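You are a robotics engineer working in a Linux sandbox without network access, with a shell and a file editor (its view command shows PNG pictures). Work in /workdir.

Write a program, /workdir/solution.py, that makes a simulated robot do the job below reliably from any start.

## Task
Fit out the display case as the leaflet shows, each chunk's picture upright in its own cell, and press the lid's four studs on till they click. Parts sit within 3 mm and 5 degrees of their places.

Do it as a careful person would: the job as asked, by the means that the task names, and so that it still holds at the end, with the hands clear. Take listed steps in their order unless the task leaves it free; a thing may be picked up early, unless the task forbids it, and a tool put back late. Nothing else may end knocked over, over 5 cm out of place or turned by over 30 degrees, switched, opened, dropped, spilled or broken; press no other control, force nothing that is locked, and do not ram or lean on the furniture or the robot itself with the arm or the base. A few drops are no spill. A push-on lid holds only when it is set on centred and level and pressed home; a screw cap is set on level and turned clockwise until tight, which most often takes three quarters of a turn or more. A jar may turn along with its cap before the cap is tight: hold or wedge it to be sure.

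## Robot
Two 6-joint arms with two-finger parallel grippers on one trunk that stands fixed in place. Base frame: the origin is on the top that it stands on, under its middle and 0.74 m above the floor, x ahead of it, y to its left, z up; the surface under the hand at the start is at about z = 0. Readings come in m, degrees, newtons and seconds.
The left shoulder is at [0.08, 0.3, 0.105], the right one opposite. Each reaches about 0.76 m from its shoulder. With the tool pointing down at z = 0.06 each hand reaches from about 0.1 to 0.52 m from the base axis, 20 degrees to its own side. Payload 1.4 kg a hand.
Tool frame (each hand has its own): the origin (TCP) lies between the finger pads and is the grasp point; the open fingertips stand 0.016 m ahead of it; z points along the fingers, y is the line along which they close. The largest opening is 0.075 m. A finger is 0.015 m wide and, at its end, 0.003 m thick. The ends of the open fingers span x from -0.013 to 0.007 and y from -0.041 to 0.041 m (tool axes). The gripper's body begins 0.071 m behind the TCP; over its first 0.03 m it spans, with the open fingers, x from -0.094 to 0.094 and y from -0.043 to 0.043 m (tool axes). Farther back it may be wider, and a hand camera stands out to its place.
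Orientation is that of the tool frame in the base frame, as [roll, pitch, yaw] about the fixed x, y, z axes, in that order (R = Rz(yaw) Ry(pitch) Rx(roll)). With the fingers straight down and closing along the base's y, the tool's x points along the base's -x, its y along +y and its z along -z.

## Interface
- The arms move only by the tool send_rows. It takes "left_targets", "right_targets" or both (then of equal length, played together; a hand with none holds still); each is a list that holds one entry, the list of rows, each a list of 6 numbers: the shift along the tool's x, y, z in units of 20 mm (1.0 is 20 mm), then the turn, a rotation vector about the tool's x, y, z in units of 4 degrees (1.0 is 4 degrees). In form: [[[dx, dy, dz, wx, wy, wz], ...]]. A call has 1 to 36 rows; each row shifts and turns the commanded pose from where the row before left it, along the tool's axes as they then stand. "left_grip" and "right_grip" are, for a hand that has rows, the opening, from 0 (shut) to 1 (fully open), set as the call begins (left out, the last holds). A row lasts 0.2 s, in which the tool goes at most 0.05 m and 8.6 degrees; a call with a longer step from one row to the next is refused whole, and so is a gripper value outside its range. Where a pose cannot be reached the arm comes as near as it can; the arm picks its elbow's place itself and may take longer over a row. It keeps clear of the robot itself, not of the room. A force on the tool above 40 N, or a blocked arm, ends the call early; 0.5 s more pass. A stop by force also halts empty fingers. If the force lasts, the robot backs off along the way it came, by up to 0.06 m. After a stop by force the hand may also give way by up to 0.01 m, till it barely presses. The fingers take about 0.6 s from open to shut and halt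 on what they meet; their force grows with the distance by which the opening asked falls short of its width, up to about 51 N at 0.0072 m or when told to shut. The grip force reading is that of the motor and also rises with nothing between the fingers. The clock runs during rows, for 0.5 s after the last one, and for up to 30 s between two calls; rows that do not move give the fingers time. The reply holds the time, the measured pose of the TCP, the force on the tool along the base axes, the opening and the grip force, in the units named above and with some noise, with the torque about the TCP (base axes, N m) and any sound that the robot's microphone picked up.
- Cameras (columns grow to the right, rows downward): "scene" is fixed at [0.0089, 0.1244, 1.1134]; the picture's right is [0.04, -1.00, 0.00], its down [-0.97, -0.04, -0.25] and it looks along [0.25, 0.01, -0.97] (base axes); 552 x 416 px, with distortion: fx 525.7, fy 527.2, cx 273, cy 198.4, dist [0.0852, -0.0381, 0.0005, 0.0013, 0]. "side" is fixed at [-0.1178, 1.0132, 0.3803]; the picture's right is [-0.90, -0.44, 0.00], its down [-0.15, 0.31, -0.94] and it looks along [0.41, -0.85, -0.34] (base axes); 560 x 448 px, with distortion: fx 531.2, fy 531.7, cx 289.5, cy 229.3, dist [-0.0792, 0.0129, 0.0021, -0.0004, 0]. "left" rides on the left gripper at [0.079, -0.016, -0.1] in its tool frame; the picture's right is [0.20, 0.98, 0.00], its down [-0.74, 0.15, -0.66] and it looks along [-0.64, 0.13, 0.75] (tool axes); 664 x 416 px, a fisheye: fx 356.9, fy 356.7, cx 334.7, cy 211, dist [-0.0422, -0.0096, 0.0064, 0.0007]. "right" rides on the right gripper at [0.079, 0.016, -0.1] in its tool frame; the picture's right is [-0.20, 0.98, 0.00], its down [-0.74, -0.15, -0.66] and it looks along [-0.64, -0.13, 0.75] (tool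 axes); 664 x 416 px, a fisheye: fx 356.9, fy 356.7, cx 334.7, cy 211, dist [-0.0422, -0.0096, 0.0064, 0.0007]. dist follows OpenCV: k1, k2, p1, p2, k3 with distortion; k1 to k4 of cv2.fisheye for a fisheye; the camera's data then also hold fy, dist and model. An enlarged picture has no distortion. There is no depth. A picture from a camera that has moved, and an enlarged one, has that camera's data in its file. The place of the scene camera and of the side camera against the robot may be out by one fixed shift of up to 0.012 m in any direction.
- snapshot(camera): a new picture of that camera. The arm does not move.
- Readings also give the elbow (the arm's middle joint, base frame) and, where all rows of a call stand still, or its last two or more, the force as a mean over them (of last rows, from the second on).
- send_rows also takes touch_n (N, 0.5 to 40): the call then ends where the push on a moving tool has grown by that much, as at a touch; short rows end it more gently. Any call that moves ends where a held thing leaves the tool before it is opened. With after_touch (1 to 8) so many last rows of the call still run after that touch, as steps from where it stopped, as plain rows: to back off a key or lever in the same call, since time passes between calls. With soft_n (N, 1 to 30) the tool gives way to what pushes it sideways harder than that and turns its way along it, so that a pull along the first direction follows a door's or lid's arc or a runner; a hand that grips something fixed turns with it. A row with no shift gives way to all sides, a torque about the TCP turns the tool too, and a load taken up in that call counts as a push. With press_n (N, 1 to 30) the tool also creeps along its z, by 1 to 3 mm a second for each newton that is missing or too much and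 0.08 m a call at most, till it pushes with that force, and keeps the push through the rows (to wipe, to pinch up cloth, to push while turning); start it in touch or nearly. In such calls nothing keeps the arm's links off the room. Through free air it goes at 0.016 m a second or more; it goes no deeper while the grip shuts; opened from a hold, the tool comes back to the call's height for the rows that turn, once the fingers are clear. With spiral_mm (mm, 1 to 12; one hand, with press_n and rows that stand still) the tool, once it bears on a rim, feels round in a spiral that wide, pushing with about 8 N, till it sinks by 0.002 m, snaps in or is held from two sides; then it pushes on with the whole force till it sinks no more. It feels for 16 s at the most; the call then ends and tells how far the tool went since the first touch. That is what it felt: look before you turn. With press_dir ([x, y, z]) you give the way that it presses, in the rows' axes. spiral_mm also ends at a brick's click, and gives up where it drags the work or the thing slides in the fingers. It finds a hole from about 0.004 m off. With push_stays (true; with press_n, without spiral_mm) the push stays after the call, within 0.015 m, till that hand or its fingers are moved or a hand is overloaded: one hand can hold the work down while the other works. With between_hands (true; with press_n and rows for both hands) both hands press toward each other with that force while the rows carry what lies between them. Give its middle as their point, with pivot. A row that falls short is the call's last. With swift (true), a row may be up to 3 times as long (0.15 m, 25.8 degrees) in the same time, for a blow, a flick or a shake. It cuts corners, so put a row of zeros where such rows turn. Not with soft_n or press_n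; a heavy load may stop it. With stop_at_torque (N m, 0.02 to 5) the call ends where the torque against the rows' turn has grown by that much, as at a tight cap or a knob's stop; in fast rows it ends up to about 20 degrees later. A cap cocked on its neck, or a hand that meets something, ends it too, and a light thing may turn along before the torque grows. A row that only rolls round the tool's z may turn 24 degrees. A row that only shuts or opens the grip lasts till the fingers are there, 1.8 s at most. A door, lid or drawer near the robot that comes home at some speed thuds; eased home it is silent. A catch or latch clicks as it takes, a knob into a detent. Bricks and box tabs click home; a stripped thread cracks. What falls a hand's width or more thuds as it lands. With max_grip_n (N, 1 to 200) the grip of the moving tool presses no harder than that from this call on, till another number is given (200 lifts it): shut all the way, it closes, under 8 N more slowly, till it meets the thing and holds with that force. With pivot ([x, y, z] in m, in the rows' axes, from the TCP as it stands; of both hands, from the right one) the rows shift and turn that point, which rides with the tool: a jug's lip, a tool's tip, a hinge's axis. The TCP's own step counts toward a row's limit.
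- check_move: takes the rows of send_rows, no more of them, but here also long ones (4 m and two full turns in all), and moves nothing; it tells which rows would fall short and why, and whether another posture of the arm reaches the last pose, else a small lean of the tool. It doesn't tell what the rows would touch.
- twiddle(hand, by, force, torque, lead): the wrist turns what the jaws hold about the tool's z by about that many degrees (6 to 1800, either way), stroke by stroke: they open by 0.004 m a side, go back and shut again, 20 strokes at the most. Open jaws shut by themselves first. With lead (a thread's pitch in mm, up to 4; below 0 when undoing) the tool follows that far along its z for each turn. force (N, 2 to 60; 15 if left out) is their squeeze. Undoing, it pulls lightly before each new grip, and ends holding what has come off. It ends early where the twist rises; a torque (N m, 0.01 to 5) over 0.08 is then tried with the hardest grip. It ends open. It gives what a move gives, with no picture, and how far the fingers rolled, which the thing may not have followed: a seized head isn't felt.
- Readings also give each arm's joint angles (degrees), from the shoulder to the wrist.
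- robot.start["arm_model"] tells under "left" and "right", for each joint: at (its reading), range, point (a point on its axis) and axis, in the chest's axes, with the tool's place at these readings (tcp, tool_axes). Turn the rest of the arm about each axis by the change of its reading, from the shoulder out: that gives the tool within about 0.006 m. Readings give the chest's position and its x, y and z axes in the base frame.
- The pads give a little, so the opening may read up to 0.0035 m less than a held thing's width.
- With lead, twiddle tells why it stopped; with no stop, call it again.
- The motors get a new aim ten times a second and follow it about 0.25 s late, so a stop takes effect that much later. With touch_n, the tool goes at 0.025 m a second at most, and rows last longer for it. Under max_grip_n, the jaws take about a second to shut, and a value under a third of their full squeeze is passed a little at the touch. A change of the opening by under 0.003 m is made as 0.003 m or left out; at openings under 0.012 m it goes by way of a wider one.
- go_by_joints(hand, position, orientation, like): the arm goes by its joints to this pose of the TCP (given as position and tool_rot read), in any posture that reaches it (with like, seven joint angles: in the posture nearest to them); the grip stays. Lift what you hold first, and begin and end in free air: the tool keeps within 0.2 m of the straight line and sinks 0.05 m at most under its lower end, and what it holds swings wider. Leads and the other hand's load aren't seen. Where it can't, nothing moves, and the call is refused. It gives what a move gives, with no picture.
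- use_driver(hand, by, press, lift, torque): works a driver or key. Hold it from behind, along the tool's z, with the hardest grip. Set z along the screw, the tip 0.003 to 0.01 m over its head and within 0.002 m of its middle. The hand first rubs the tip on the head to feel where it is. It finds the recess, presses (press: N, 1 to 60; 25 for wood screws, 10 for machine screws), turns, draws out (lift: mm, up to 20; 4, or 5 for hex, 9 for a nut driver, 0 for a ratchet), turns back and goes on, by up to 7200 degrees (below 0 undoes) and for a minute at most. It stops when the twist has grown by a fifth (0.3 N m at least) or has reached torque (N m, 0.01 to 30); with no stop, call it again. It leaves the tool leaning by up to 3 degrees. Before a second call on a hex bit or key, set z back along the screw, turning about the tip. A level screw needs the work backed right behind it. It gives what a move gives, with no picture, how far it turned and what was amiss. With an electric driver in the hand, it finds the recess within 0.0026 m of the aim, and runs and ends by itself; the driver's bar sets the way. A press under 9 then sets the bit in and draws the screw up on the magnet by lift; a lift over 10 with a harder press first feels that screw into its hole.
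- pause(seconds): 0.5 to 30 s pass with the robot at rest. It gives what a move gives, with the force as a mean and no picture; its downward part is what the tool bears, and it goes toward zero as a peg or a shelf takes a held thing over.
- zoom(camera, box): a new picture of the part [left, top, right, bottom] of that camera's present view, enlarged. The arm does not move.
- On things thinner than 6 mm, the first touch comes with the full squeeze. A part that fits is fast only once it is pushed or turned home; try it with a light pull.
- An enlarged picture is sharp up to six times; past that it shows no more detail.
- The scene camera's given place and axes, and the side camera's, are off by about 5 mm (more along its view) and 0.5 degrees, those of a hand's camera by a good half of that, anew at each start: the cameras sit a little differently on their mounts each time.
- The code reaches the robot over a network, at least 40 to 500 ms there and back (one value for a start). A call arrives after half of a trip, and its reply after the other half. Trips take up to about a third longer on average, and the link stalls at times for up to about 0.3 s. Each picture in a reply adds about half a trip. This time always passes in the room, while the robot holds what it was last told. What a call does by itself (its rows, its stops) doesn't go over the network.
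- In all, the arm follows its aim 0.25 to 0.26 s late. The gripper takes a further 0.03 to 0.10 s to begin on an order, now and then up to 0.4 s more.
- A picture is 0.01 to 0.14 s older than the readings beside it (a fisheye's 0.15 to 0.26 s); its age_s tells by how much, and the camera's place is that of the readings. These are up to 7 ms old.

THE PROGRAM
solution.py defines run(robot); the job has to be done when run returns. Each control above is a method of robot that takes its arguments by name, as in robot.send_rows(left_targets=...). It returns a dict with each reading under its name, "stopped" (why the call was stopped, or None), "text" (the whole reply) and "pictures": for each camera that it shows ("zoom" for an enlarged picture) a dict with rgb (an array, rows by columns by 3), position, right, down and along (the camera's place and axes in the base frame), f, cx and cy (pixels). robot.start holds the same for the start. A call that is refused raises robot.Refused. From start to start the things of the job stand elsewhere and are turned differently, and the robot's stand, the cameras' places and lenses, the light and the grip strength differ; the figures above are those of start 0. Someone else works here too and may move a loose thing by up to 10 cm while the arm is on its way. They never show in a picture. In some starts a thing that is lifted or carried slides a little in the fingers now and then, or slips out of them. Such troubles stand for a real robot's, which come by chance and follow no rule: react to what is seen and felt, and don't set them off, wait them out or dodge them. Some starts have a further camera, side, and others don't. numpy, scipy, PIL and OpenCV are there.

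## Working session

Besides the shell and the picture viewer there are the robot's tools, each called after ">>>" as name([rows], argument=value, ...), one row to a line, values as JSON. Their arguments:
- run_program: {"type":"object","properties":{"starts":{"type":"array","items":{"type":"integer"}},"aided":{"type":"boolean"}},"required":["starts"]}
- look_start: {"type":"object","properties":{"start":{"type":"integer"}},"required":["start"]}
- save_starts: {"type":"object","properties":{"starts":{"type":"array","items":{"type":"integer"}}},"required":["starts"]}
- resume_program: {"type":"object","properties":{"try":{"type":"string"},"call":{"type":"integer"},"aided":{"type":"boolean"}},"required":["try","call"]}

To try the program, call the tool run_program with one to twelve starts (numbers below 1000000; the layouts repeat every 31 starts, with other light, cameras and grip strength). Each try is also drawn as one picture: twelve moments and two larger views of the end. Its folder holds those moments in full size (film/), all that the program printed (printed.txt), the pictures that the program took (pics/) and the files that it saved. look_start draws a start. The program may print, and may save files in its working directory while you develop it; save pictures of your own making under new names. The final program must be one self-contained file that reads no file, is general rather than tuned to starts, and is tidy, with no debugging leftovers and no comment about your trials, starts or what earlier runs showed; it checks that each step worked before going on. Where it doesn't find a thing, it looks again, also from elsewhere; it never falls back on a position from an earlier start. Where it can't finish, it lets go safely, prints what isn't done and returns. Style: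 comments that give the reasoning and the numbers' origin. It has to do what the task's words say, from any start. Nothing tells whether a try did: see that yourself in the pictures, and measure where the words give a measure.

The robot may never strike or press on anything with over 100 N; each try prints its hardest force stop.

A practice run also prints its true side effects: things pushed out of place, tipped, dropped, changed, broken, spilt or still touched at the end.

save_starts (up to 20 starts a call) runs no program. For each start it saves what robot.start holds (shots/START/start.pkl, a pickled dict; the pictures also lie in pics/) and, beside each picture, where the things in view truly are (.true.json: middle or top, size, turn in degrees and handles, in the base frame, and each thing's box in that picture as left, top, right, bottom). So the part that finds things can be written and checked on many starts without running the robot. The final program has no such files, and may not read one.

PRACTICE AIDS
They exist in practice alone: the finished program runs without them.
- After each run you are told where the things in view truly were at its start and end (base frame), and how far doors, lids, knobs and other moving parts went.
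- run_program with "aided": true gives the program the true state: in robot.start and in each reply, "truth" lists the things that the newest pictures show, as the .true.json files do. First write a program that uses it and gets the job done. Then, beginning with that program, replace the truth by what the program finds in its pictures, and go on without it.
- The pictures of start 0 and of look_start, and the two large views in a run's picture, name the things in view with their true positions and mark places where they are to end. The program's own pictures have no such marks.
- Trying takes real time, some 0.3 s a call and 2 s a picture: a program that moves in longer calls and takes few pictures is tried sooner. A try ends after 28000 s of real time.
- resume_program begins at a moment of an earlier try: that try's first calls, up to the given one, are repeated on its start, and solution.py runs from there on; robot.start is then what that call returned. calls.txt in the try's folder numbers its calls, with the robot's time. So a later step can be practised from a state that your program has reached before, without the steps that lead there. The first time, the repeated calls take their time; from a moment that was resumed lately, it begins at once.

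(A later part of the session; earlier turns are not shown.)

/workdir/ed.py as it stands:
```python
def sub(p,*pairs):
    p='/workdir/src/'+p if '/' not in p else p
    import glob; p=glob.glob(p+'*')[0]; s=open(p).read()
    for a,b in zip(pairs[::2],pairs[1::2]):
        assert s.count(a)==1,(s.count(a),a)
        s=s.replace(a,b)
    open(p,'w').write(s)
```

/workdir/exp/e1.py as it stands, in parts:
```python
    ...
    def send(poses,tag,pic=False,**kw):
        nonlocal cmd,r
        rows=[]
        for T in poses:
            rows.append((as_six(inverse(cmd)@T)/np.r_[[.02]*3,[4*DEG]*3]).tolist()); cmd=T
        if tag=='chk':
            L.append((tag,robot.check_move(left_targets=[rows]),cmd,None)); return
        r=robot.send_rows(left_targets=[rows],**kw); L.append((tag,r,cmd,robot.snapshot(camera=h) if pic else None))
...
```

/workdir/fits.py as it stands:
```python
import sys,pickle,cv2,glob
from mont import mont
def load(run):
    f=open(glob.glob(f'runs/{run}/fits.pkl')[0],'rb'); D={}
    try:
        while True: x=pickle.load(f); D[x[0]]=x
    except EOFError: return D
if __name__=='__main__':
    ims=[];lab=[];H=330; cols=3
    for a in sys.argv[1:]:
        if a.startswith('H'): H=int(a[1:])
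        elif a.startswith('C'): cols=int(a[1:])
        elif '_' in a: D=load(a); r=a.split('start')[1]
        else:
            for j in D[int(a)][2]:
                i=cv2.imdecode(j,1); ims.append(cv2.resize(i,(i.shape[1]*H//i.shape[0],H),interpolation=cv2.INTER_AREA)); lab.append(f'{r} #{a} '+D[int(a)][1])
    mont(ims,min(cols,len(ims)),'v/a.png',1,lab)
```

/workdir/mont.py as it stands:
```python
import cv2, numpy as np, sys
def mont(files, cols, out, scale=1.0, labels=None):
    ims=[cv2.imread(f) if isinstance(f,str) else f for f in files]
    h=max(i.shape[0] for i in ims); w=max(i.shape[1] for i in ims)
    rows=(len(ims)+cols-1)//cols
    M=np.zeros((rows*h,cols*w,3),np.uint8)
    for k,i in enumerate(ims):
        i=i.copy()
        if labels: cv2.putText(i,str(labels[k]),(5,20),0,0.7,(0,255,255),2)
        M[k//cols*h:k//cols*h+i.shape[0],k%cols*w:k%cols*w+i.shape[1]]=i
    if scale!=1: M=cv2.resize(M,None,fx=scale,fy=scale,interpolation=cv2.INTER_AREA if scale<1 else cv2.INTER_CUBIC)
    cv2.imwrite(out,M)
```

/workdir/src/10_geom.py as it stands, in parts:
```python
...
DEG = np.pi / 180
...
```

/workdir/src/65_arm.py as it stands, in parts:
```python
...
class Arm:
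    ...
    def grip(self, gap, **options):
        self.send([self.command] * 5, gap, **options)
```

```bash
cd /workdir && python - <<'E'
from ed import sub
sub('70','np.arange(-40, 41, 2) * DEG, 0.7, 4','np.arange(-40, 41, 2) * DEG, 0.52, 4')
E
cat lg.sh; grep -n "SETBACK" runs/037_start84/log.txt | cut -c1-100; awk '$2>=100 && $2<=250' runs/037_start84/log.txt | grep -v "fit#.*case\|in hand" | sed 's/  */ /g; s/ sd .*//' | cut -c1-150 | head -170
```

```text
#!/bin/bash
# lg.sh run from-pattern [n]
sed -n "/$2/,\$p" runs/$1/log.txt | grep -v "in hand\|^ *[~^]*$\|^    [a-z]" | sed 's/ sd .*//; s/  */ /g; s/_grip//' | cut -c1-${4:-170} | head -${3:-60}
125: 263  70 SETBACK#1 the short divider 1 was not where it had been @ install place fetch take sigh
250: 533 141 SETBACK#2 the short divider 1 did not go down into its seat @ install place slot_in
396: 771 231 SETBACK#3 the short divider 3 does not sit in its place @ install place check_seated
415: 774 233 SETBACK#4 the short divider 3 was not where it had been @ install place fetch take sigh
426: 783 236 SETBACK#5 the short divider 3 was not where it had been @ install place fetch take sigh
440: 789 238 SETBACK#6 the short divider 3 was not where it had been @ install place fetch take sigh
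467: 804 247 SETBACK#7 the short divider 3 was not where it had been @ install place fetch take sigh
628:1029 335 SETBACK#8 the blue chunk does not sit in its place @ install place check_seated
1131:1717 642 SETBACK#9 the stud 4 was not where it had been @ install place fetch take sight_part s
 349 100 send r 36 {} [ 206.4 -119.2 55.3] F [0.8, 0.1, 0.2] gap 0.0053 
 359 101 send r 28 {} [ 208.3 -119.6 50. ] F [-1.5, -1.3, -0.4] gap 0.0053 
 359 101 shallow [-0.22 -0.56 19.5 -0.18 -0.14 -0.06]
 366 102 send r 21 {'press_n': 4} [ 208. -118.9 39.5] F [-0.62, -1.06, 4.57] gap 0.0053 
 367 103 fit#85 short divider 1 right 1 share 0.96 n 38 d [-0.18 0.08 1.26 0.03 -0.35 -0.09]
 367 103 after wiggle [-0.05 -0.15 9.84 0.06 -0.23 0.06]
 371 104 send r 10 {} [ 206.8 -114. 80. ] F [-0.34, -1.04, 0.19] gap 0.0053 
 376 105 send r 15 {'press_n': 6} [ 206.9 -114.2 57. ] F [0.81, 0.06, 3.33] gap 0.0053 
 379 106 send r 7 {'press_n': 2.14} [ 206.8 -114.3 57.3] F [0.48, 0.37, 3.09] gap 0.0053 
 379 106 level [-0.05 -1.36 -0.49 -0.13 -0.15 0.2 ]
 381 107 send r 4 {} [ 206.7 -114.2 61.4] F [0.14, 0.03, 0.35] gap 0.0053 
 384 108 send r 14 {} [ 208.3 -118.6 64.8] F [1.7, 1.3, -0.2] gap 0.0053 
 385 109 fit#87 short divider 1 right 1 share 0.78 n 43 d [-0.19 0.08 0.1 -0.03 -0.3 -0.01]
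 385 109 line up [ 0.3 0.1 35.55 0.15 -0.17 -0.42] 0.5711359928265809
 395 110 send r 36 {} [ 206.4 -119.1 53.4] F [0.0, -0.5, 0.2] gap 0.0053 
 405 111 send r 28 {} [ 207.6 -119.3 49.2] F [-1.1, -1.1, -0.3] gap 0.0053 
 405 111 shallow [-0.46 -0.35 20.13 -0.43 -0.35 0.05]
 413 112 send r 21 {'press_n': 4} [ 207.6 -119.1 39.6] F [1.39, 1.21, 5.72] gap 0.0053 
 414 113 fit#89 short divider 1 right 1 share 0.90 n 35 d [-0. 0.05 0.28 0.03 -0.24 -0.04]
 414 113 after wiggle [-0.33 0.03 10.58 -0.28 -0.5 0.15]
 418 114 send r 10 {} [ 207.3 -113.2 78.8] F [-1.11, -1.1, 0.19] gap 0.0053 
 423 115 send r 15 {'press_n': 6} [ 206.4 -113.3 57. ] F [0.81, 0.02, 3.67] gap 0.0053 
 426 116 send r 7 {'press_n': 2.14} [ 206.5 -113.2 57.5] F [0.59, -0.13, 3.51] gap 0.0053 
 426 116 level [-0.13 0.18 0.07 0.14 0.37 0.08]
 428 117 send r 4 {} [ 206. -113.9 61.9] F [0.23, 0.14, 0.22] gap 0.0053 
 432 118 send r 14 {} [ 208.7 -117.8 65. ] F [0.5, 0.0, 0.4] gap 0.0053 
 433 119 fit#91 short divider 1 right 1 share 0.77 n 43 d [ 0.14 0.03 0.2 0.02 -0.36 0.01]
 433 119 line up [ 1.2 1.14 35.75 0.07 -0.4 -0.13] 1.2872022288770826
 437 120 send r 14 {} [ 207.3 -120.3 62.9] F [-0.2, -0.3, 0.2] gap 0.0053 
 438 121 fit#93 short divider 1 right 1 share 0.85 n 47 d [ 0.07 0.04 0.74 -0.15 -0.55 0.1 ]
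 438 121 line up [-0.95 -0.25 34.03 -0.03 -0.29 0.11] 1.094927102266885
 449 122 send r 36 {} [ 205.9 -119.4 54.4] F [0.5, -1.7, -0.1] gap 0.0053 
 459 123 send r 28 {} [ 207.9 -119.8 49.8] F [-1.3, -1.2, 0.5] gap 0.0053 
 459 123 shallow [-0.09 -0.32 20.99 -0.18 -0.4 -0.01]
 466 124 send r 21 {'press_n': 4} [ 206.9 -119. 39.9] F [0.03, -0.82, 4.98] gap 0.0053 
 467 125 fit#95 short divider 1 right 1 share 0.99 n 38 d [-0.13 0.09 0.42 0.07 -0.13 -0.04]
 467 125 after wiggle [-0.14 0.1 11.39 -0.07 -0.42 0.09]
 471 126 send r 10 {} [ 206.4 -113.6 77.9] F [0.34, -0.56, 0.22] gap 0.0053 
 476 127 send r 15 {'press_n': 6} [ 205.7 -113.7 57.3] F [0.55, 0.07, 3.77] gap 0.0053 
 479 128 send r 7 {'press_n': 2.14} [ 205.6 -113.7 57.5] F [0.02, -0.06, 2.99] gap 0.0053 
 479 128 level [-0.29 -0.4 0.64 -0.05 0.07 -0.09]
 480 129 send r 4 {} [ 206.7 -113.2 61.6] F [-0.03, -0.03, 0.04] gap 0.0053 
 484 130 send r 14 {} [ 206.2 -117.9 64.2] F [0.5, 0.0, 0.4] gap 0.0053 
 485 131 fit#97 short divider 1 right 1 share 0.91 n 51 d [ 0.22 -0. 0.51 0.06 -0.8 0.03]
 485 131 line up [-1.02 1.64 35.03 0.08 -0.23 0.1 ] 1.7514240141851891
 489 132 send r 14 {} [ 208. -119.2 63.1] F [-0.3, 0.0, -0.4] gap 0.0053 
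 491 133 fit#99 short divider 1 right 1 share 0.88 n 49 d [-0.25 0.05 0.31 0.03 -0.12 -0.01]
 491 133 line up [-0.04 0.05 34.03 -0.01 -0.18 -0.18] 0.2509188230689005
 501 134 send r 36 {} [ 205.7 -119.5 53.5] F [-0.1, -2.2, -0.2] gap 0.0053 
 511 135 send r 28 {} [ 207.6 -120.2 49.9] F [-0.2, -1.3, 0.1] gap 0.0053 
 511 135 shallow [-0.31 -0.9 20.99 0.07 -0.51 -0.03]
 518 136 send r 21 {'press_n': 4} [ 207.2 -119.7 40.3] F [1.77, 0.92, 4.62] gap 0.0053 
 519 137 fit#101 short divider 1 right 1 share 0.87 n 34 d [-0.2 0.05 0.34 -0.02 0.06 -0.01]
 519 137 after wiggle [-0.36 -0.16 11.58 0.18 -0.3 0.18]
 524 138 send r 10 {} [ 206.9 -115.7 76.4] F [-0.45, -0.68, 0.34] gap 0.0053 
 529 139 send r 15 {'press_n': 6} [ 205.9 -115.6 57.1] F [0.39, -0.22, 3.77] gap 0.0053 
 531 140 send r 7 {'press_n': 2.14} [ 206. -116. 57.4] F [0.19, -0.64, 3.38] gap 0.0053 
 531 140 level [-0.86 -2.47 0.34 -0.11 0.39 -0.07]
 533 141 send r 4 {} [ 206.3 -114.9 61.2] F [0.28, -0.25, 0.09] gap 0.0053 
 533 141 SETBACK#2 the short divider 1 did not go down into its seat @ install place slot_in
 536 142 send r 7 {} [ 209. -113.6 106.2] F [-0.25, -0.28, 0.11] gap 0.0053 
 541 143 send r 10 {} [ 208.6 -349.7 101. ] F [0.64, -0.1, 0.15] gap 0.0053 
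 542 144 fit#102 short divider 1 right 1 share 0.74 n 41 d [ 0.09 -0.06 0.24 -0.1 -0.09 0.02]
 547 145 send r 14 {} [ 201.8 -352.7 21.6] F [0.08, 0.37, 0.55] gap 0.0053 
 549 146 send r 7 {'press_n': 2} [ 201.9 -353.1 20.2] F [0.13, 0.78, 1.79] gap 0.0053 
 550 147 send r 5 {'right_grip': 0.27} [ 201.8 -353.2 19. ] F [0.66, 0.03, 0.4] gap 0.0203 
 551 148 send r 10 {} [ 210.3 -349.7 99.5] F [-0.39, -0.43, -0.83] gap 0.0203 
 551 148 plan short divider 1 at [ 0.22 -0.35 0. ] taking 0.00 direct 0.00 right tilt 0 None
 552 149 send r 5 {'right_grip': 0.27} [ 196.6 -356.9 104.7] F [0.94, 0.39, 0.56] gap 0.0203 
 553 150 fit#103 short divider 1 right 1 share 0.77 n 103 d [-0.57 -0.27 0.82 -0.42 0.04 -0.7 ]
 555 151 send r 7 {} [ 197.3 -357.8 48.7] F [0.1, 0.19, 0.41] gap 0.0203 
 556 152 fit#104 short divider 1 right 1 share 0.89 n 109 d [ 0.62 0.12 0.38 -0.64 -0.03 0.18]
 557 153 send r 7 {} [ 198.2 -357.4 28.3] F [-0.15, -0.33, 0.74] gap 0.0203 
 558 154 send r 4 {} [ 197.8 -355.4 26.1] F [-0.56, -0.71, 1.0] gap 0.0203 
 558 154 at grasp [-0.4 -1.48 1.26 -0.11 0.13 -0.17]
 560 155 send r 5 {'right_grip': 0.0} [ 197.7 -355.5 26.2] F [0.04, -0.21, 0.49] gap 0.0052 
 564 156 send r 10 {} [ 198.6 -355. 101.9] F [-0.47, 0.0, -0.94] gap 0.0052 
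 569 157 send r 10 {} [ 200.6 -122.9 107.4] F [-0.42, -0.28, 0.08] gap 0.0052 
 570 158 fit#106 short divider 1 right 1 share 0.93 n 44 d [ 0.85 -0.01 1.51 -0.11 -0.04 0.17]
 574 159 send r 16 {} [ 201.5 -119.8 68.3] F [-1.0, 0.3, -1.5] gap 0.0052 
 575 160 fit#108 short divider 1 right 1 share 0.92 n 46 d [-0.27 0.12 1.05 -0.06 -0.14 0.01]
 575 160 line up [ 0.59 1.07 33.13 -0.21 -0.08 0.13] 1.3225271546900321
 579 161 send r 14 {} [ 201.2 -120. 70.2] F [0.4, 0.2, 0.6] gap 0.0052 
 581 162 fit#110 short divider 1 right 1 share 0.85 n 44 d [-0.33 0.21 0.55 -0.16 0.03 0.17]
 581 162 line up [ 0.49 0.36 35.43 0.07 -0.12 -0.09] 0.4980433068353385
 591 163 send r 36 {} [ 198.4 -121.1 58.3] F [0.1, -0.4, -1.4] gap 0.0052 
 601 164 send r 28 {} [ 201.1 -121.4 54.1] F [-1.6, -0.6, -0.8] gap 0.0052 
 601 164 shallow [ 0.21 -0.92 19.68 -0.38 -0.7 -0.07]
 609 165 send r 21 {'press_n': 4} [ 200.6 -120.7 35.6] F [-0.33, -0.6, 4.49] gap 0.0052 
 611 166 fit#112 short divider 1 right 1 share 0.92 n 24 d [-0.05 0.02 0.15 -0.02 -0.05 -0.01]
 611 166 after wiggle [-0.1 -0.13 1.21 -0.07 -0.34 0.14]
 615 167 send r 7 {'press_n': 12} [ 200.6 -120.9 34.6] F [1.58, 0.67, 12.37] gap 0.0052 
 618 168 send r 7 {'press_n': 4.29} [ 200.7 -121. 34.9] F [0.39, 0.09, 6.12] gap 0.0052 
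 621 169 send r 7 {'press_n': 1.53} [ 200.8 -121.1 35. ] F [-0.77, -0.3, 2.65] gap 0.0052 
 623 170 send r 5 {'right_grip': 0.15} [ 200.6 -121.1 34.3] F [-0.37, -0.25, 0.31] gap 0.0112 
 624 171 send r 9 {} [ 201.2 -120.7 104.2] F [0.12, -0.4, -1.02] gap 0.0112 
 625 172 fit#114 short divider 1 right 1 share 0.75 n 47 d [-0.35 0.53 1.09 0.22 -0.17 -0.02]
 625 172 LEFT short divider 1 [-0.2 0.1 1.1 0.2 -0.6 -0. ] max 1.8 TRUE [-1. 0.3 14.5] yaw 0 tilt 0
 626 172 plan short divider 2 at [0.26 0.23 0. ] taking 0.00 direct 3.20 left tilt 0 [0.22 0.11]
 628 173 send r 14 {} [ 304.5 -337.6 174.9] F [-0.15, -0.09, 0.36] gap 0.0112 
 630 174 send l 20 {'left_grip': 0.27} [257.3 259. 103.9] F [-1.13, 0.33, -0.64] gap 0.0199 
 631 175 fit#115 rack left 1 share 0.91 n 259 d [-2.85 -0.2 -0.72 0.06 0.43 0.04]
 631 175 fit#116 short divider 2 left 1 share 0.91 n 93 d [-0.09 -0.31 -0.04 -0.03 -0.03 0.1 ]
 632 176 send l 7 {} [252.3 263.8 54.7] F [0.3, -0.29, 0.4] gap 0.0199 
 633 177 fit#117 rack left 1 share 0.96 n 215 d [-1.47 0.81 0.29 0.24 0.07 0.29]
 633 177 fit#118 short divider 2 left 1 share 0.82 n 110 d [ 0.09 0.22 -0.18 0.49 -0.13 0.1 ]
 635 178 send l 7 {} [254.3 263.4 31.3] F [0.36, -0.15, 0.28] gap 0.0199 
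 635 178 at grasp [-0.34 0.19 0.08 -0. -0.03 0.32]
 637 179 send l 5 {'left_grip': 0.0} [254.2 263.5 30.8] F [0.13, 0.3, 1.99] gap 0.0053 
 640 180 send l 10 {} [256.9 262.2 101.4] F [0.11, 0.1, -1.1] gap 0.0053 
 645 181 send l 16 {} [189.7 108.2 107.6] F [-0.89, 1.02, -0.86] gap 0.0053 
 646 182 fit#119 short divider 2 left 1 share 0.98 n 50 d [ 1.23 0.01 0.94 0.47 -0.66 -0.08]
 650 183 send l 13 {} [190.5 110.5 33.2] F [-0.38, 0.13, 0.48] gap 0.0053 
 652 184 send l 7 {'press_n': 2} [189.9 111.1 31.3] F [-0.39, 0.07, 2.31] gap 0.0053 
 654 185 send l 5 {'left_grip': 0.27} [189.6 111.3 30.4] F [0.15, -0.33, 0.88] gap 0.0203 
 655 186 send l 10 {} [193. 110.2 105.1] F [-0.26, 0.38, -0.66] gap 0.0203 
 655 186 plan short divider 2 at [0.22 0.11 0. ] taking 0.07 direct 0.11 right tilt 5 None
 658 187 send l 16 {} [244.8 459.4 160.4] F [0.36, 0.26, 1.01] gap 0.0203 
 662 188 send r 31 {'right_grip': 0.27} [240.6 109.6 102. ] F [-0.53, -2.29, -0.84] gap 0.0202 
 663 189 fit#120 short divider 2 right 1 share 0.83 n 113 d [-1.34 2.13 1.51 0.45 -0.06 0.37]
 664 190 send r 7 {} [241.5 111.8 52.8] F [-0.13, -0.06, 0.62] gap 0.0202 
 665 191 fit#121 short divider 2 right 1 share 0.87 n 107 d [ 0.08 -0.09 0.57 0.26 0.03 -0.08]
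 666 192 send r 6 {} [241.3 111.8 28.1] F [0.08, 0.24, 0.64] gap 0.0202 
 667 193 send r 4 {} [242.2 113. 29.1] F [-0.53, -1.28, -0.01] gap 0.0202 
 667 193 at grasp [-0.61 -0.98 0.79 -0.35 0.16 -0.16]
 669 194 send r 5 {'right_grip': 0.0} [242. 112.8 30.1] F [-0.58, -1.99, -0.14] gap 0.0052 
 672 195 send r 10 {} [239.7 113.5 104. ] F [-0.16, -1.75, -0.85] gap 0.0052 
 680 196 send r 27 {} [ 221. -185.2 107.1] F [0.87, 0.67, 0.29] gap 0.0052 
 681 197 fit#123 short divider 2 right 1 share 0.69 n 35 d [ 0.13 -0. 0.41 0.15 0.23 0.12]
 685 198 send r 16 {} [ 221.9 -186.8 71.6] F [0.6, 0.2, -0.1] gap 0.0052 
 687 199 fit#125 short divider 2 right 1 share 0.57 n 29 d [ 0.13 -0.13 0.07 -0.06 0.05 0.1 ]
 687 199 fit#126 short divider 2 right 1 share 0.57 n 29 d [ 0.13 -0.13 0.1 -0.06 0.06 0.1 ]
 687 199 line up [-0.31 0.32 34.22 -0.21 -0.08 -0.45] 0.9221643028414495
 697 200 send r 36 {} [ 219.1 -187. 62. ] F [0.7, -0.5, -1.0] gap 0.0052 
 705 201 send r 28 {} [ 221.5 -187.7 56. ] F [-1.9, -0.7, -0.6] gap 0.0052 
 705 201 shallow [ 0.29 1.39 18.78 0.17 0.19 -0.24]
 713 202 send r 21 {'press_n': 4} [ 221.2 -187.3 36.7] F [-0.77, -0.61, 5.82] gap 0.0052 
 714 203 fit#128 short divider 2 right 1 share 0.85 n 22 d [ 0.18 -0.02 0.56 0.02 -0.01 -0. ]
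 714 203 after wiggle [ 0.37 0.26 -0.07 -0.18 0.14 0.03]
 718 204 send r 7 {'press_n': 12} [ 221.4 -187.3 36.3] F [1.11, 0.22, 11.87] gap 0.0052 
 721 205 send r 7 {'press_n': 4.29} [ 221.1 -187.3 36.8] F [-0.14, -0.22, 5.81] gap 0.0052 
 724 206 send r 7 {'press_n': 1.53} [ 221.1 -187.3 36.9] F [-0.11, -0.16, 2.72] gap 0.0052 
 725 207 send r 5 {'right_grip': 0.15} [ 221.1 -187.3 36.7] F [0.48, -0.15, 1.06] gap 0.0112 
 727 208 send r 9 {} [ 223.5 -186.7 103.3] F [0.15, -0.01, -0.66] gap 0.0112 
 728 209 fit#130 short divider 2 right 1 share 0.72 n 45 d [-0.03 0.75 -0.19 0.62 0. -0.27]
 728 209 LEFT short divider 2 [ 0.5 0.7 0.1 0.1 0.1 -0.2] max 0.9 TRUE [ 0.8 -0.3 14.5] yaw -0 tilt 0
 728 209 plan short divider 3 at [0.23 0.23 0. ] taking 0.00 direct 0.03 left tilt 0 None
 730 210 send r 15 {} [ 306.6 -336.8 174.9] F [-0.22, 0.56, 1.03] gap 0.0112 
 733 211 send l 23 {'left_grip': 0.27} [221.5 262.7 102.7] F [-0.9, 0.65, -0.89] gap 0.0203 
 734 212 fit#131 rack left 1 share 0.94 n 174 d [-1.01 0.37 0.01 0.11 0.21 -0.07]
 734 212 fit#132 short divider 3 left 1 share 0.95 n 112 d [-0.18 -0.28 0.24 0.28 -0.03 -0.25]
 736 213 send l 7 {} [221.8 263.1 57.2] F [-0.23, -0.06, 0.69] gap 0.0203 
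 737 214 fit#133 rack left 1 share 0.95 n 151 d [-0.43 0.46 0.26 0.07 0.11 0.21]
 737 214 fit#134 short divider 3 left 1 share 0.73 n 85 d [ 0.27 -0.01 -0.16 0.04 -0.14 0.04]
 738 215 send l 7 {} [221.6 264. 32.7] F [0.04, 0.08, 0.5] gap 0.0203 
 738 215 at grasp [ 0.13 -0.38 -0.54 -0.2 0.04 0.12]
 739 216 send l 5 {'left_grip': 0.0} [221.7 263.9 32.4] F [0.38, 0.01, 2.23] gap 0.0064 stopped in row 1 (left hand): the force on the tool passed its
 741 217 send l 9 {} [223.6 263.4 102. ] F [-0.18, -0.11, -0.84] gap 0.0064 stops so far: 1, the hardest at 40 N
 743 218 send l 14 {} [243.3 -39.7 105.5] F [-1.37, 1.87, -0.95] gap 0.0064 stops so far: 1, the hardest at 40 N
 744 219 fit#136 short divider 3 left 1 share 0.02 n 0 d [-0.1 -0.09 -0.23 0.05 -0.12 0.08]
 744 219 fit#137 short divider 3 left 1 share 0.03 n 1 d [-3.3 -0. -0.92 -0. -1.13 0. ]
 746 220 send l 16 {} [243.8 -36.8 68.7] F [-0.4, -1.6, 1.0] gap 0.0064 stops so far: 1, the hardest at 40 N
 747 221 fit#139 short divider 3 left 1 share 0.09 n 4 d [ 0.81 -0.56 -0.35 0.26 -0.09 0.53]
 747 221 fit#140 short divider 3 left 1 share 0.12 n 7 d [-7.04 0.06 -1.45 -0.09 0.99 -0.08]
 747 221 line up [-0.73 -0.56 31.94 -0.21 0.23 -0.52] 1.141503325926038
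 751 222 send l 36 {} [247.6 -36.7 62.3] F [0.2, 0.4, 0.0] gap 0.0064 stops so far: 1, the hardest at 40 N
 755 223 send l 28 {} [242.9 -37.3 58. ] F [1.1, -0.4, -0.4] gap 0.0064 stops so far: 1, the hardest at 40 N
 755 223 shallow [ 0.57 -0.16 21.58 -0.08 -0.23 -0.02]
 758 224 send l 21 {'press_n': 4} [244.8 -37.6 28. ] F [0.3, -0.47, 5.12] gap 0.0064 stops so far: 1, the hardest at 40 N
 759 225 fit#142 short divider 3 left 1 share 0.01 n 0 d [-0. 0.01 0.02 -0.01 0.01 -0.01]
```

```bash
cd /workdir && cat src/65_arm.py; python fits.py 037_start84 H416 C2 84 85 111 112; awk '$2>=60 && $2<=100' runs/037_start84/log.txt | grep  "plan\|in hand\|grasp" | sed 's/  */ /g; s/ sd .*//' | cut -c1-150;  awk '$2>=155 && $2<=166' runs/037_start84/log.txt | grep  "in hand"
```

```text
# ---------------------------------------------------------------- moving an arm

CARRY_HEIGHT = 0.105        # of the tool: a held part then passes 2 cm or more over the case and its lid


class Setback(Exception):
    """A step did not go as planned."""


def over(T, rise):
    """Where the tool waits before it goes to T: straight up by rise, then back along its own axis."""
    back = np.maximum(CARRY_HEIGHT - T[..., 2, 3] - rise, 0.015)
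    result = T.copy()
    result[..., :3, 3] += rise * UP - back[..., None] * T[..., :3, 2]
    return result


class Arm:
    """Takes true poses and sends the commands that lead there. The true joint angles are the read
    ones plus a fixed offset, a sag in step with the joint's load, and the gears' play."""

    OFFSET_SD = np.array([1.2, 1.2, 1.2, 1.5, 2.0, 2.0]) * DEG
    SAG, SAG_SD = np.array([0, 0.04, 0.3, 0.6, 0.5, 0]) * DEG, np.array([0, 0.08, 0.15, 0.3, 0.4, 0]) * DEG   # per N m
    PLAY_SD = np.array([0.12, 0.05, 0.06, 0.12, 0.16, 0.13]) * DEG
    ROW = np.repeat([0.02, 4 * DEG], 3)         # the units of send_rows

    def __init__(self, robot, side, belief):
        self.robot, self.side, self.belief = robot, side, belief
        self.error = np.array([np.zeros(6), self.SAG, np.zeros(6)])
        belief.admit(self, np.diag(np.r_[self.OFFSET_SD, self.SAG_SD, self.PLAY_SD] ** 2))
        self.camera = Frame(belief, self, MOUNTS[side], spread([1.5 * MM, 1.5 * MM, 4 * MM], 0.35 * DEG))
        self.q, self.load, self.clicks, self.shunned = None, None, 0, []
        self.take(robot.start)
        self.command = self.reading

    def take(self, reply):
        roll, pitch, yaw = np.array(reply[self.side + "_tool_rot"]) * DEG
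        self.reading = pose(reply[self.side + "_position"], about(2, yaw) @ about(1, pitch) @ about(0, roll))
        self.gap, self.reply = reply[self.side + "_finger_gap"], reply
        heard = str(reply.get("heard"))
        self.clicks += heard.count("snap") + heard.count("click") - heard.count("pop")      # a stud pops as it comes off
        q = joints_for(self.side, self.reading, beyond=1.0)
        if self.q is not None:      # a joint that moves by more than its play may come to rest anywhere in it
            moved = np.abs(q - self.q)
            keep = np.exp(-0.02 - moved / (0.5 * DEG))
            self.error[2] *= keep
            drift = (0.08 * DEG) ** 2 * moved
            self.belief.loosen(self, np.diag(np.r_[drift, np.zeros(6), (1 - keep ** 2) * self.PLAY_SD ** 2]),
                               np.r_[np.ones(12), keep])
        self.q = q

    def has_lost_load(self):
        return self.load is not None and self.gap < self.load.lie.width[0] - 2 * MM

    def loosen(self, angle):
        self.belief.loosen(self, np.diag(np.r_[np.full(6, angle ** 2), np.zeros(12)]))

    def loads(self, q):
        """Gravity's torque on each joint, less that of a middling posture; the masses are rough guesses."""
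        near = q + np.vstack([np.zeros(6), 1e-5 * np.eye(6)])
        height = skeleton(self.side, near)[..., 2] @ [0.65, 1.1, 0.9, 0.4]
        height += tool_pose(self.side, near)[:, 2] @ [-0.0445, 0, -0.09, 1]
        return 9.81 * (height[0] - height[1:]) / 1e-5 - [0, 7.4, 5.6, 0, 0, 0]

    def misreading(self, q):
        return self.error[0] + self.error[1] * self.loads(q) + self.error[2]

    @property
    def joints(self):
        return self.q + self.misreading(self.q)

    @property
    def T(self):
        return tool_pose(self.side, self.joints)

    def locate(self):
        T, *near = tool_pose(self.side, self.joints + np.vstack([np.zeros(6), 1e-4 * np.eye(6)]))
        each = np.array([as_six(inverse(T) @ N) for N in near]).T / 1e-4
        J = np.zeros((6, len(self.belief.cov)))
        J[:, self.span] = np.c_[each, each * self.loads(self.q), each]
        return T, J

    def correct(self, change):
        self.error += change.reshape(3, 6)

    def strain(self, T):
        """How near to its limits the arm is at these poses; infinite where it cannot get there."""
        q = joints_for(self.side, T) - self.error[0]
        spare = np.minimum(q - LOWEST, HIGHEST - q).min(-1)
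        slack = (UPPER_ARM + FOREARM) * (1 - np.cos((q[..., 2] - FOREARM_BEND) / 2))
        cost = (np.maximum([1.2 - spare / (9 * DEG), 3 - spare / DEG, 2 - slack / 0.016], 0) ** 2).sum(0)
        for posture in self.shunned:
            cost = cost + 6 * np.exp(-np.abs(q + self.error[0] - posture).max(-1) / (5 * DEG))
        return np.where((spare > 0) & (slack > 3 * MM), cost, np.inf)

    def allows(self, *poses):
        """Ask if the robot would go to those of these poses that lie near its own body, from which it keeps
        further than I do. Shun any that it would not."""
        for T in poses:
            if min(length(T[:2, 3] - place[:2]) for place in [*BASES.values(), 0 * UP]) > 0.19:
                continue
            q = joints_for(self.side, T)
            row = as_six(inverse(self.command) @ self.commands_for([q])[0]) / self.ROW
            if "no clear posture" in self.robot.check_move(**{self.side + "_targets": [[row.tolist()]]})["text"]:
                trace("refused", self.side, q / DEG)
                self.shunned.append(q)
                return False
        return True

    def solids(self, q=None):
        """The arm as (shape, pose) pairs, to tell what it hides and what it stands in the way of."""
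        q = self.joints if q is None else q
        cube = block((-1, 1), (-1, 1), (-1, 1)) @ about(2, -q[0])
        lumps = [centre + cube * radius for centre, radius in zip(*limb_balls(self.side, q))]
        limbs = [[BASES[self.side] + 0.04 * cube, lumps[3]], lumps[4:8], lumps[7:]]
        return [(Shape([(np.vstack(limb), HIDING) for limb in limbs]), np.eye(4)),
                (hand_shape(round(self.gap, 3)), tool_pose(self.side, q))]

    def send(self, commands, gap=None, **options):
        """Run through these commanded poses, one row each. Tells why the robot stopped early, if it did."""
        if gap is not None:
            options[self.side + "_grip"] = float(np.clip(gap / WIDEST, 0, 1))
        for first in range(0, len(commands), 36):
            poses = [self.command, *commands[first:first + 36]]
            rows = [(as_six(inverse(A) @ B) / self.ROW).tolist() for A, B in zip(poses, poses[1:])]
            self.take(self.robot.send_rows(**{self.side + "_targets": [rows]}, **options))
            self.command = poses[-1]
            trace("send", self.side, len(rows), options, self.reply)
            if self.reply["stopped"] or "press_n" in options:
                self.command = self.reading
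                return self.reply["stopped"]
        return None

    def commands_for(self, path):
        return tool_pose(self.side, np.array([q - self.misreading(q) for q in path]))

    def commands_near(self, poses):
        """Commands for true poses close by, which keep the strain that the joints are under now."""
        here, *commands = self.commands_for(joints_for(self.side, np.array([self.T, *poses]), beyond=1.0))
        return [advanced(T, apart(here, self.command)) for T in commands]

    def commands_along(self, path, step, rest=2):
        """Rows along a fine path of true joint angles, easing in and out, with some still rows at the end."""
        poses = self.commands_for(path)
        lag = apart(poses[0], self.command)
        changes = np.array([apart(A, B) for A, B in zip(poses, poses[1:])])
        effort = np.maximum(np.linalg.norm(changes[:, :3], axis=1) / step, np.linalg.norm(changes[:, 3:], axis=1) / (7 * DEG))
        effort = np.r_[0, np.cumsum(effort + 1e-9)]
        count = int(effort[-1] + 2.0)
        pace = np.minimum(np.minimum(np.arange(count) + 1, count - np.arange(count)), 2.5)
        commands = []
        for done in np.cumsum(pace) / pace.sum():
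            at = np.interp(done * effort[-1], effort, np.arange(len(poses)))
            k = min(int(at), len(changes) - 1)
            commands.append(advanced(poses[k], (at - k) * changes[k] + (1 - done) * lag))
        return commands + commands[-1:] * rest

    def straight(self, *goals):
        """Joint angles along straight lines of the tool through these poses."""
        corners = [self.T, *goals]
        poses = [advanced(A, share * apart(A, B)) for A, B in zip(corners, goals) for share in np.linspace(0, 1, 6)]
        if np.isnan(joints_for(self.side, goals[-1])).any():
            raise Setback("out of reach")
        return joints_for(self.side, np.array(poses), beyond=1.0)

    def follow(self, path, step=0.04, gap=None, free=True):
        """Go along a path that should meet nothing; free: it ends touching nothing, too."""
        stopped = self.send(self.commands_along(path, step), gap)
        short = length(apart(self.reading, self.command)[:3])
        if free or short > 0.02:
            self.command = self.reading         # from here on, steps count from where the arm came to rest
        if stopped or short > 0.02:
            self.shunned.append(path[-1])
            raise Setback(f"the {self.side} arm was held up")

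    def move(self, *goals, step=0.015, gap=None, free=True):
        self.follow(self.straight(*goals), step, gap, free)

    def withdraw(self, rise):
        """Go straight up and then back along the tool; near the arm's limits, a little inward or outward too."""
        inward = unit((BASES[self.side] - self.T[:3, 3]) * [1, 1, 0])
        aside = np.array([0, 0.015, -0.015, 0.03, -0.03, 0.05])
        goals = np.array([shifted(over(self.T, rise), far * inward) for far in aside])
        self.move(shifted(self.T, rise * UP), goals[np.argmin(self.strain(goals) + 300 * np.abs(aside))], step=0.012)

    def settle(self, goal, gap=None):
        """Go to a nearby pose exactly. Friction leaves a joint up to a third of a degree off its
        command; a shiver that dies away brings it to the middle of that band."""
        commands = self.commands_along(self.straight(goal), 0.015, rest=0)
        q = joints_for(self.side, commands[-1])
        swing = np.linspace(0.6, 0.1, 10) * (-1) ** np.arange(10) * DEG
        shiver = tool_pose(self.side, q + np.outer(swing, [1, 0.7, -1, 1, 1, 1]))
        if self.send(commands + list(shiver) + commands[-1:] * 2, gap):
            raise Setback(f"the {self.side} arm was held up")
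        self.command = self.reading

    def grip(self, gap, **options):
        self.send([self.command] * 5, gap, **options)


 244 63 in hand short divider 1 [ -27.98 -0.02 28.79 -179.99 -0.22 -1.17]
 253 67 plan short divider 1 at [0.22 0.11 0. ] taking 0.10 direct 0.14 right tilt 5 None
 263 70 plan short divider 1 at [0.22 0.11 0. ] taking 1.72 direct 2.58 left tilt 0 None
 275 77 at grasp [-0.61 0.5 -0.46 -0.25 -0.22 -0.1 ]
 291 81 in hand short divider 1 [ 54.24 -13.76 13.18 -90.33 0.01 0.55]
 308 89 at grasp [-0.01 -1.44 -0.24 0.15 -0.06 -0.19]
 328 95 in hand short divider 1 [-23.48 -0.18 22.59 0.44 174.69 0.09]
 334 97 in hand short divider 1 [-22.84 -0.1 20.91 0.39 174.41 0.25]
 339 99 in hand short divider 1 [-22.41 -0.03 20.22 0.36 174.49 0.32]
 570 158 in hand short divider 1 [ -27.46   -0.04   27.39   -0.14 -179.86   -0.07]
 575 160 in hand short divider 1 [ -27.39    0.02   26.74   -0.15 -179.98   -0.1 ]
 581 162 in hand short divider 1 [ -27.24    0.13   26.44   -0.28 -179.96   -0.18]
 611 166 in hand short divider 1 [ -27.21    0.14   26.37   -0.28 -179.98   -0.19]
```

View /workdir/v/a.png

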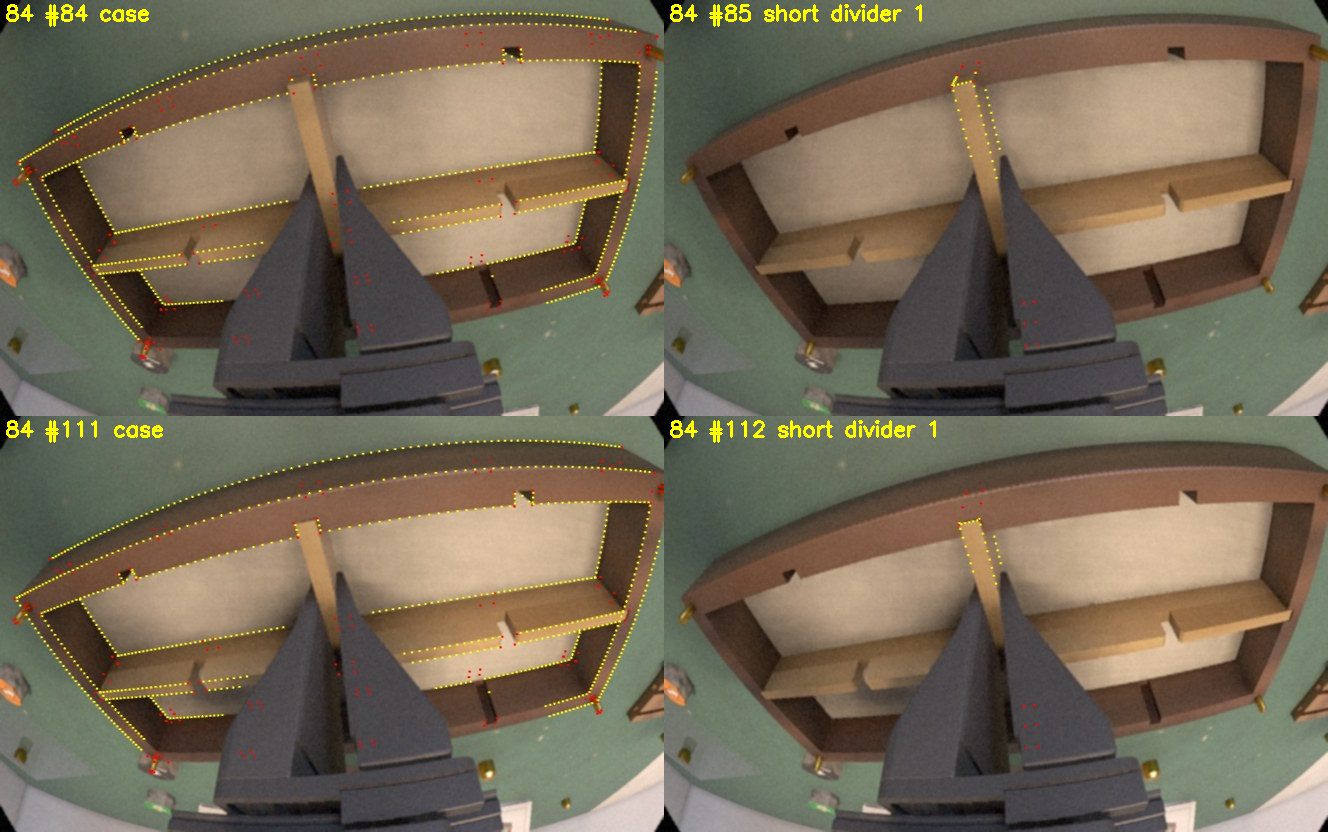

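```bash
cd /workdir && python - <<'E'
from ed import sub
sub('65','''    def grip(self, gap, **options):
        self.send([self.command] * 5, gap, **options)
''','''    def grip(self, gap):
        for _ in range(3):      # a stop by force halts the fingers where they are, as if they held something
            if not self.send([self.command] * 5, gap):
                break
''')
E
grep -n "\.grip(" src/*.py | cut -c1-140; for s in 73 83 84 85; do echo == $s; grep -B22 "chunk does not sit" runs/037_start$s/log.txt | grep -v "fit#.*case\|in hand" | sed 's/  */ /g; s/ sd .*//' | grep "down\|LEFT\|grip\|press_n\|line up" | cut -c1-150; done
```

```text
src/90_job.py:247:        arm.grip(0)
src/90_job.py:250:            arm.grip(opening)
src/90_job.py:288:        arm.grip(part.lie.opening)
src/90_job.py:373:            giver.grip(part.flat.opening)
src/90_job.py:483:        arm.grip(arm.gap + 6 * MM if part in self.dividers + self.chunks else part.lie.opening)
== 73
 853 279 line up [-0.01 -0.27 1.03 0.03 0.03 -0.19] 0.3391703530470705
 855 280 send l 7 {'press_n': 2} [207.3 261.1 26.1] F [0.27, -0.91, 1.04] gap 0.0291 
 856 281 down [ 0.25 -1.27 0.06 -0.01 0.07 -0.19]
 861 283 line up [ 0.94 0.3 1.67 -0.05 -0.16 -0.03] 0.9536696916837423
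 863 284 send l 7 {'press_n': 2} [208. 259.6 26.2] F [0.46, 0.05, 1.7] gap 0.0291 
 864 285 down [ 1.53 -0.38 0.09 -0.1 -0.17 0.04]
 865 286 send l 5 {'left_grip': 0.47} [207.8 259.6 25.7] F [-0.07, 0.0, 1.11] gap 0.035 
 868 288 LEFT green chunk [ 1.9 -0.1 0. 0. 0. 0.4] max 2.0 TRUE [ 1.9 0.9 10.5] yaw 0 tilt 0
 999 361 line up [-0.19 1.77 2.68 0.45 0.03 0. ] 1.7674556175087812
1004 363 line up [0.17 0.42 2.66 0.04 0.04 0.13] 0.45918649407630446
1005 364 send r 7 {'press_n': 2} [190.4 136.2 33.3] F [0.04, 0.86, 0.15] gap 0.033 
1006 365 down [ 0.43 -0.9 -0.44 -0.13 0.02 0.14]
1007 366 send r 5 {'right_grip': 0.52} [190.6 136.8 33.9] F [-0.33, -0.79, 0.12] gap 0.0389 
1009 368 LEFT orange chunk [ 0.5 -2.5 -0. -0. -0. -0. ] max 2.5 TRUE [ 0.4 -2.7 10.5] yaw 0 tilt 0
== 83
 604 193 down [-0.15 4.32 0.96 0.9 -0.01 0.02]
 609 195 line up [-0.82 3.54 0.48 0.9 0.01 0.05] 3.559447663231331
 614 197 line up [ 0.66 -1.2 2.42 -0.06 0.09 -0.14] 1.2495353621496224
 617 198 send l 7 {'press_n': 2} [377.2 234.4 24.9] F [-0.01, -0.06, 0.3] gap 0.0331 
 618 199 down [ 0.83 -2.79 -0.2 -0.11 0.09 -0.16]
 620 200 send l 5 {'left_grip': 0.52} [376.9 234.6 24.4] F [0.32, -0.19, 0.56] gap 0.0391 
 622 202 LEFT yellow chunk [ 0.9 -4.4 -0. -0. 0. 0. ] max 4.4 TRUE [ 1. -4.1 10.5] yaw 0 tilt 0
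== 84
1019 330 line up [-0.56 -0.28 0.96 -0.09 -0.02 -0.05] 0.5772411830559238
1022 331 send r 7 {'press_n': 2} [188.8 -94.9 28.4] F [-0.37, -0.34, 2.25] gap 0.029 stops so far: 1, the hardest at 40 N
1023 332 down [-0.9 0.17 -0.12 0.14 -0.03 -0.04]
1026 333 send r 5 {'right_grip': 0.47} [189. -94.7 28.2] F [-0.45, -0.3, 0.67] gap 0.035 stops so far: 1, the hardest at 40 N
1029 335 LEFT blue chunk [-2. 0.2 -0. -0. -0. -0.5] max 2.1 TRUE [-1.6 -0.1 10.5] yaw -1 tilt 0
== 85
 875 263 line up [ 0.41 1.87 -0.35 -0.47 0.02 -0.24] 2.1026682534748784
 879 265 line up [-0.18 -0.16 2.33 0.49 0.06 -0.1 ] 0.3519907541642657
 882 266 send l 7 {'press_n': 2} [376.9 89.2 20.1] F [-0.72, -0.05, 2.96] gap 0.0331 
 883 267 down [ 0.38 -0.04 -0.03 0.65 0.01 -0.16]
 886 268 send l 5 {'left_grip': 0.52} [376.9 89.7 19.8] F [-0.25, -0.12, 3.19] gap 0.0393 
 889 270 LEFT pink chunk [ 0.8 -2.6 -0. 0. 0. -0.3] max 2.7 TRUE [ 0. -3. 10.5] yaw 1 tilt 0
```

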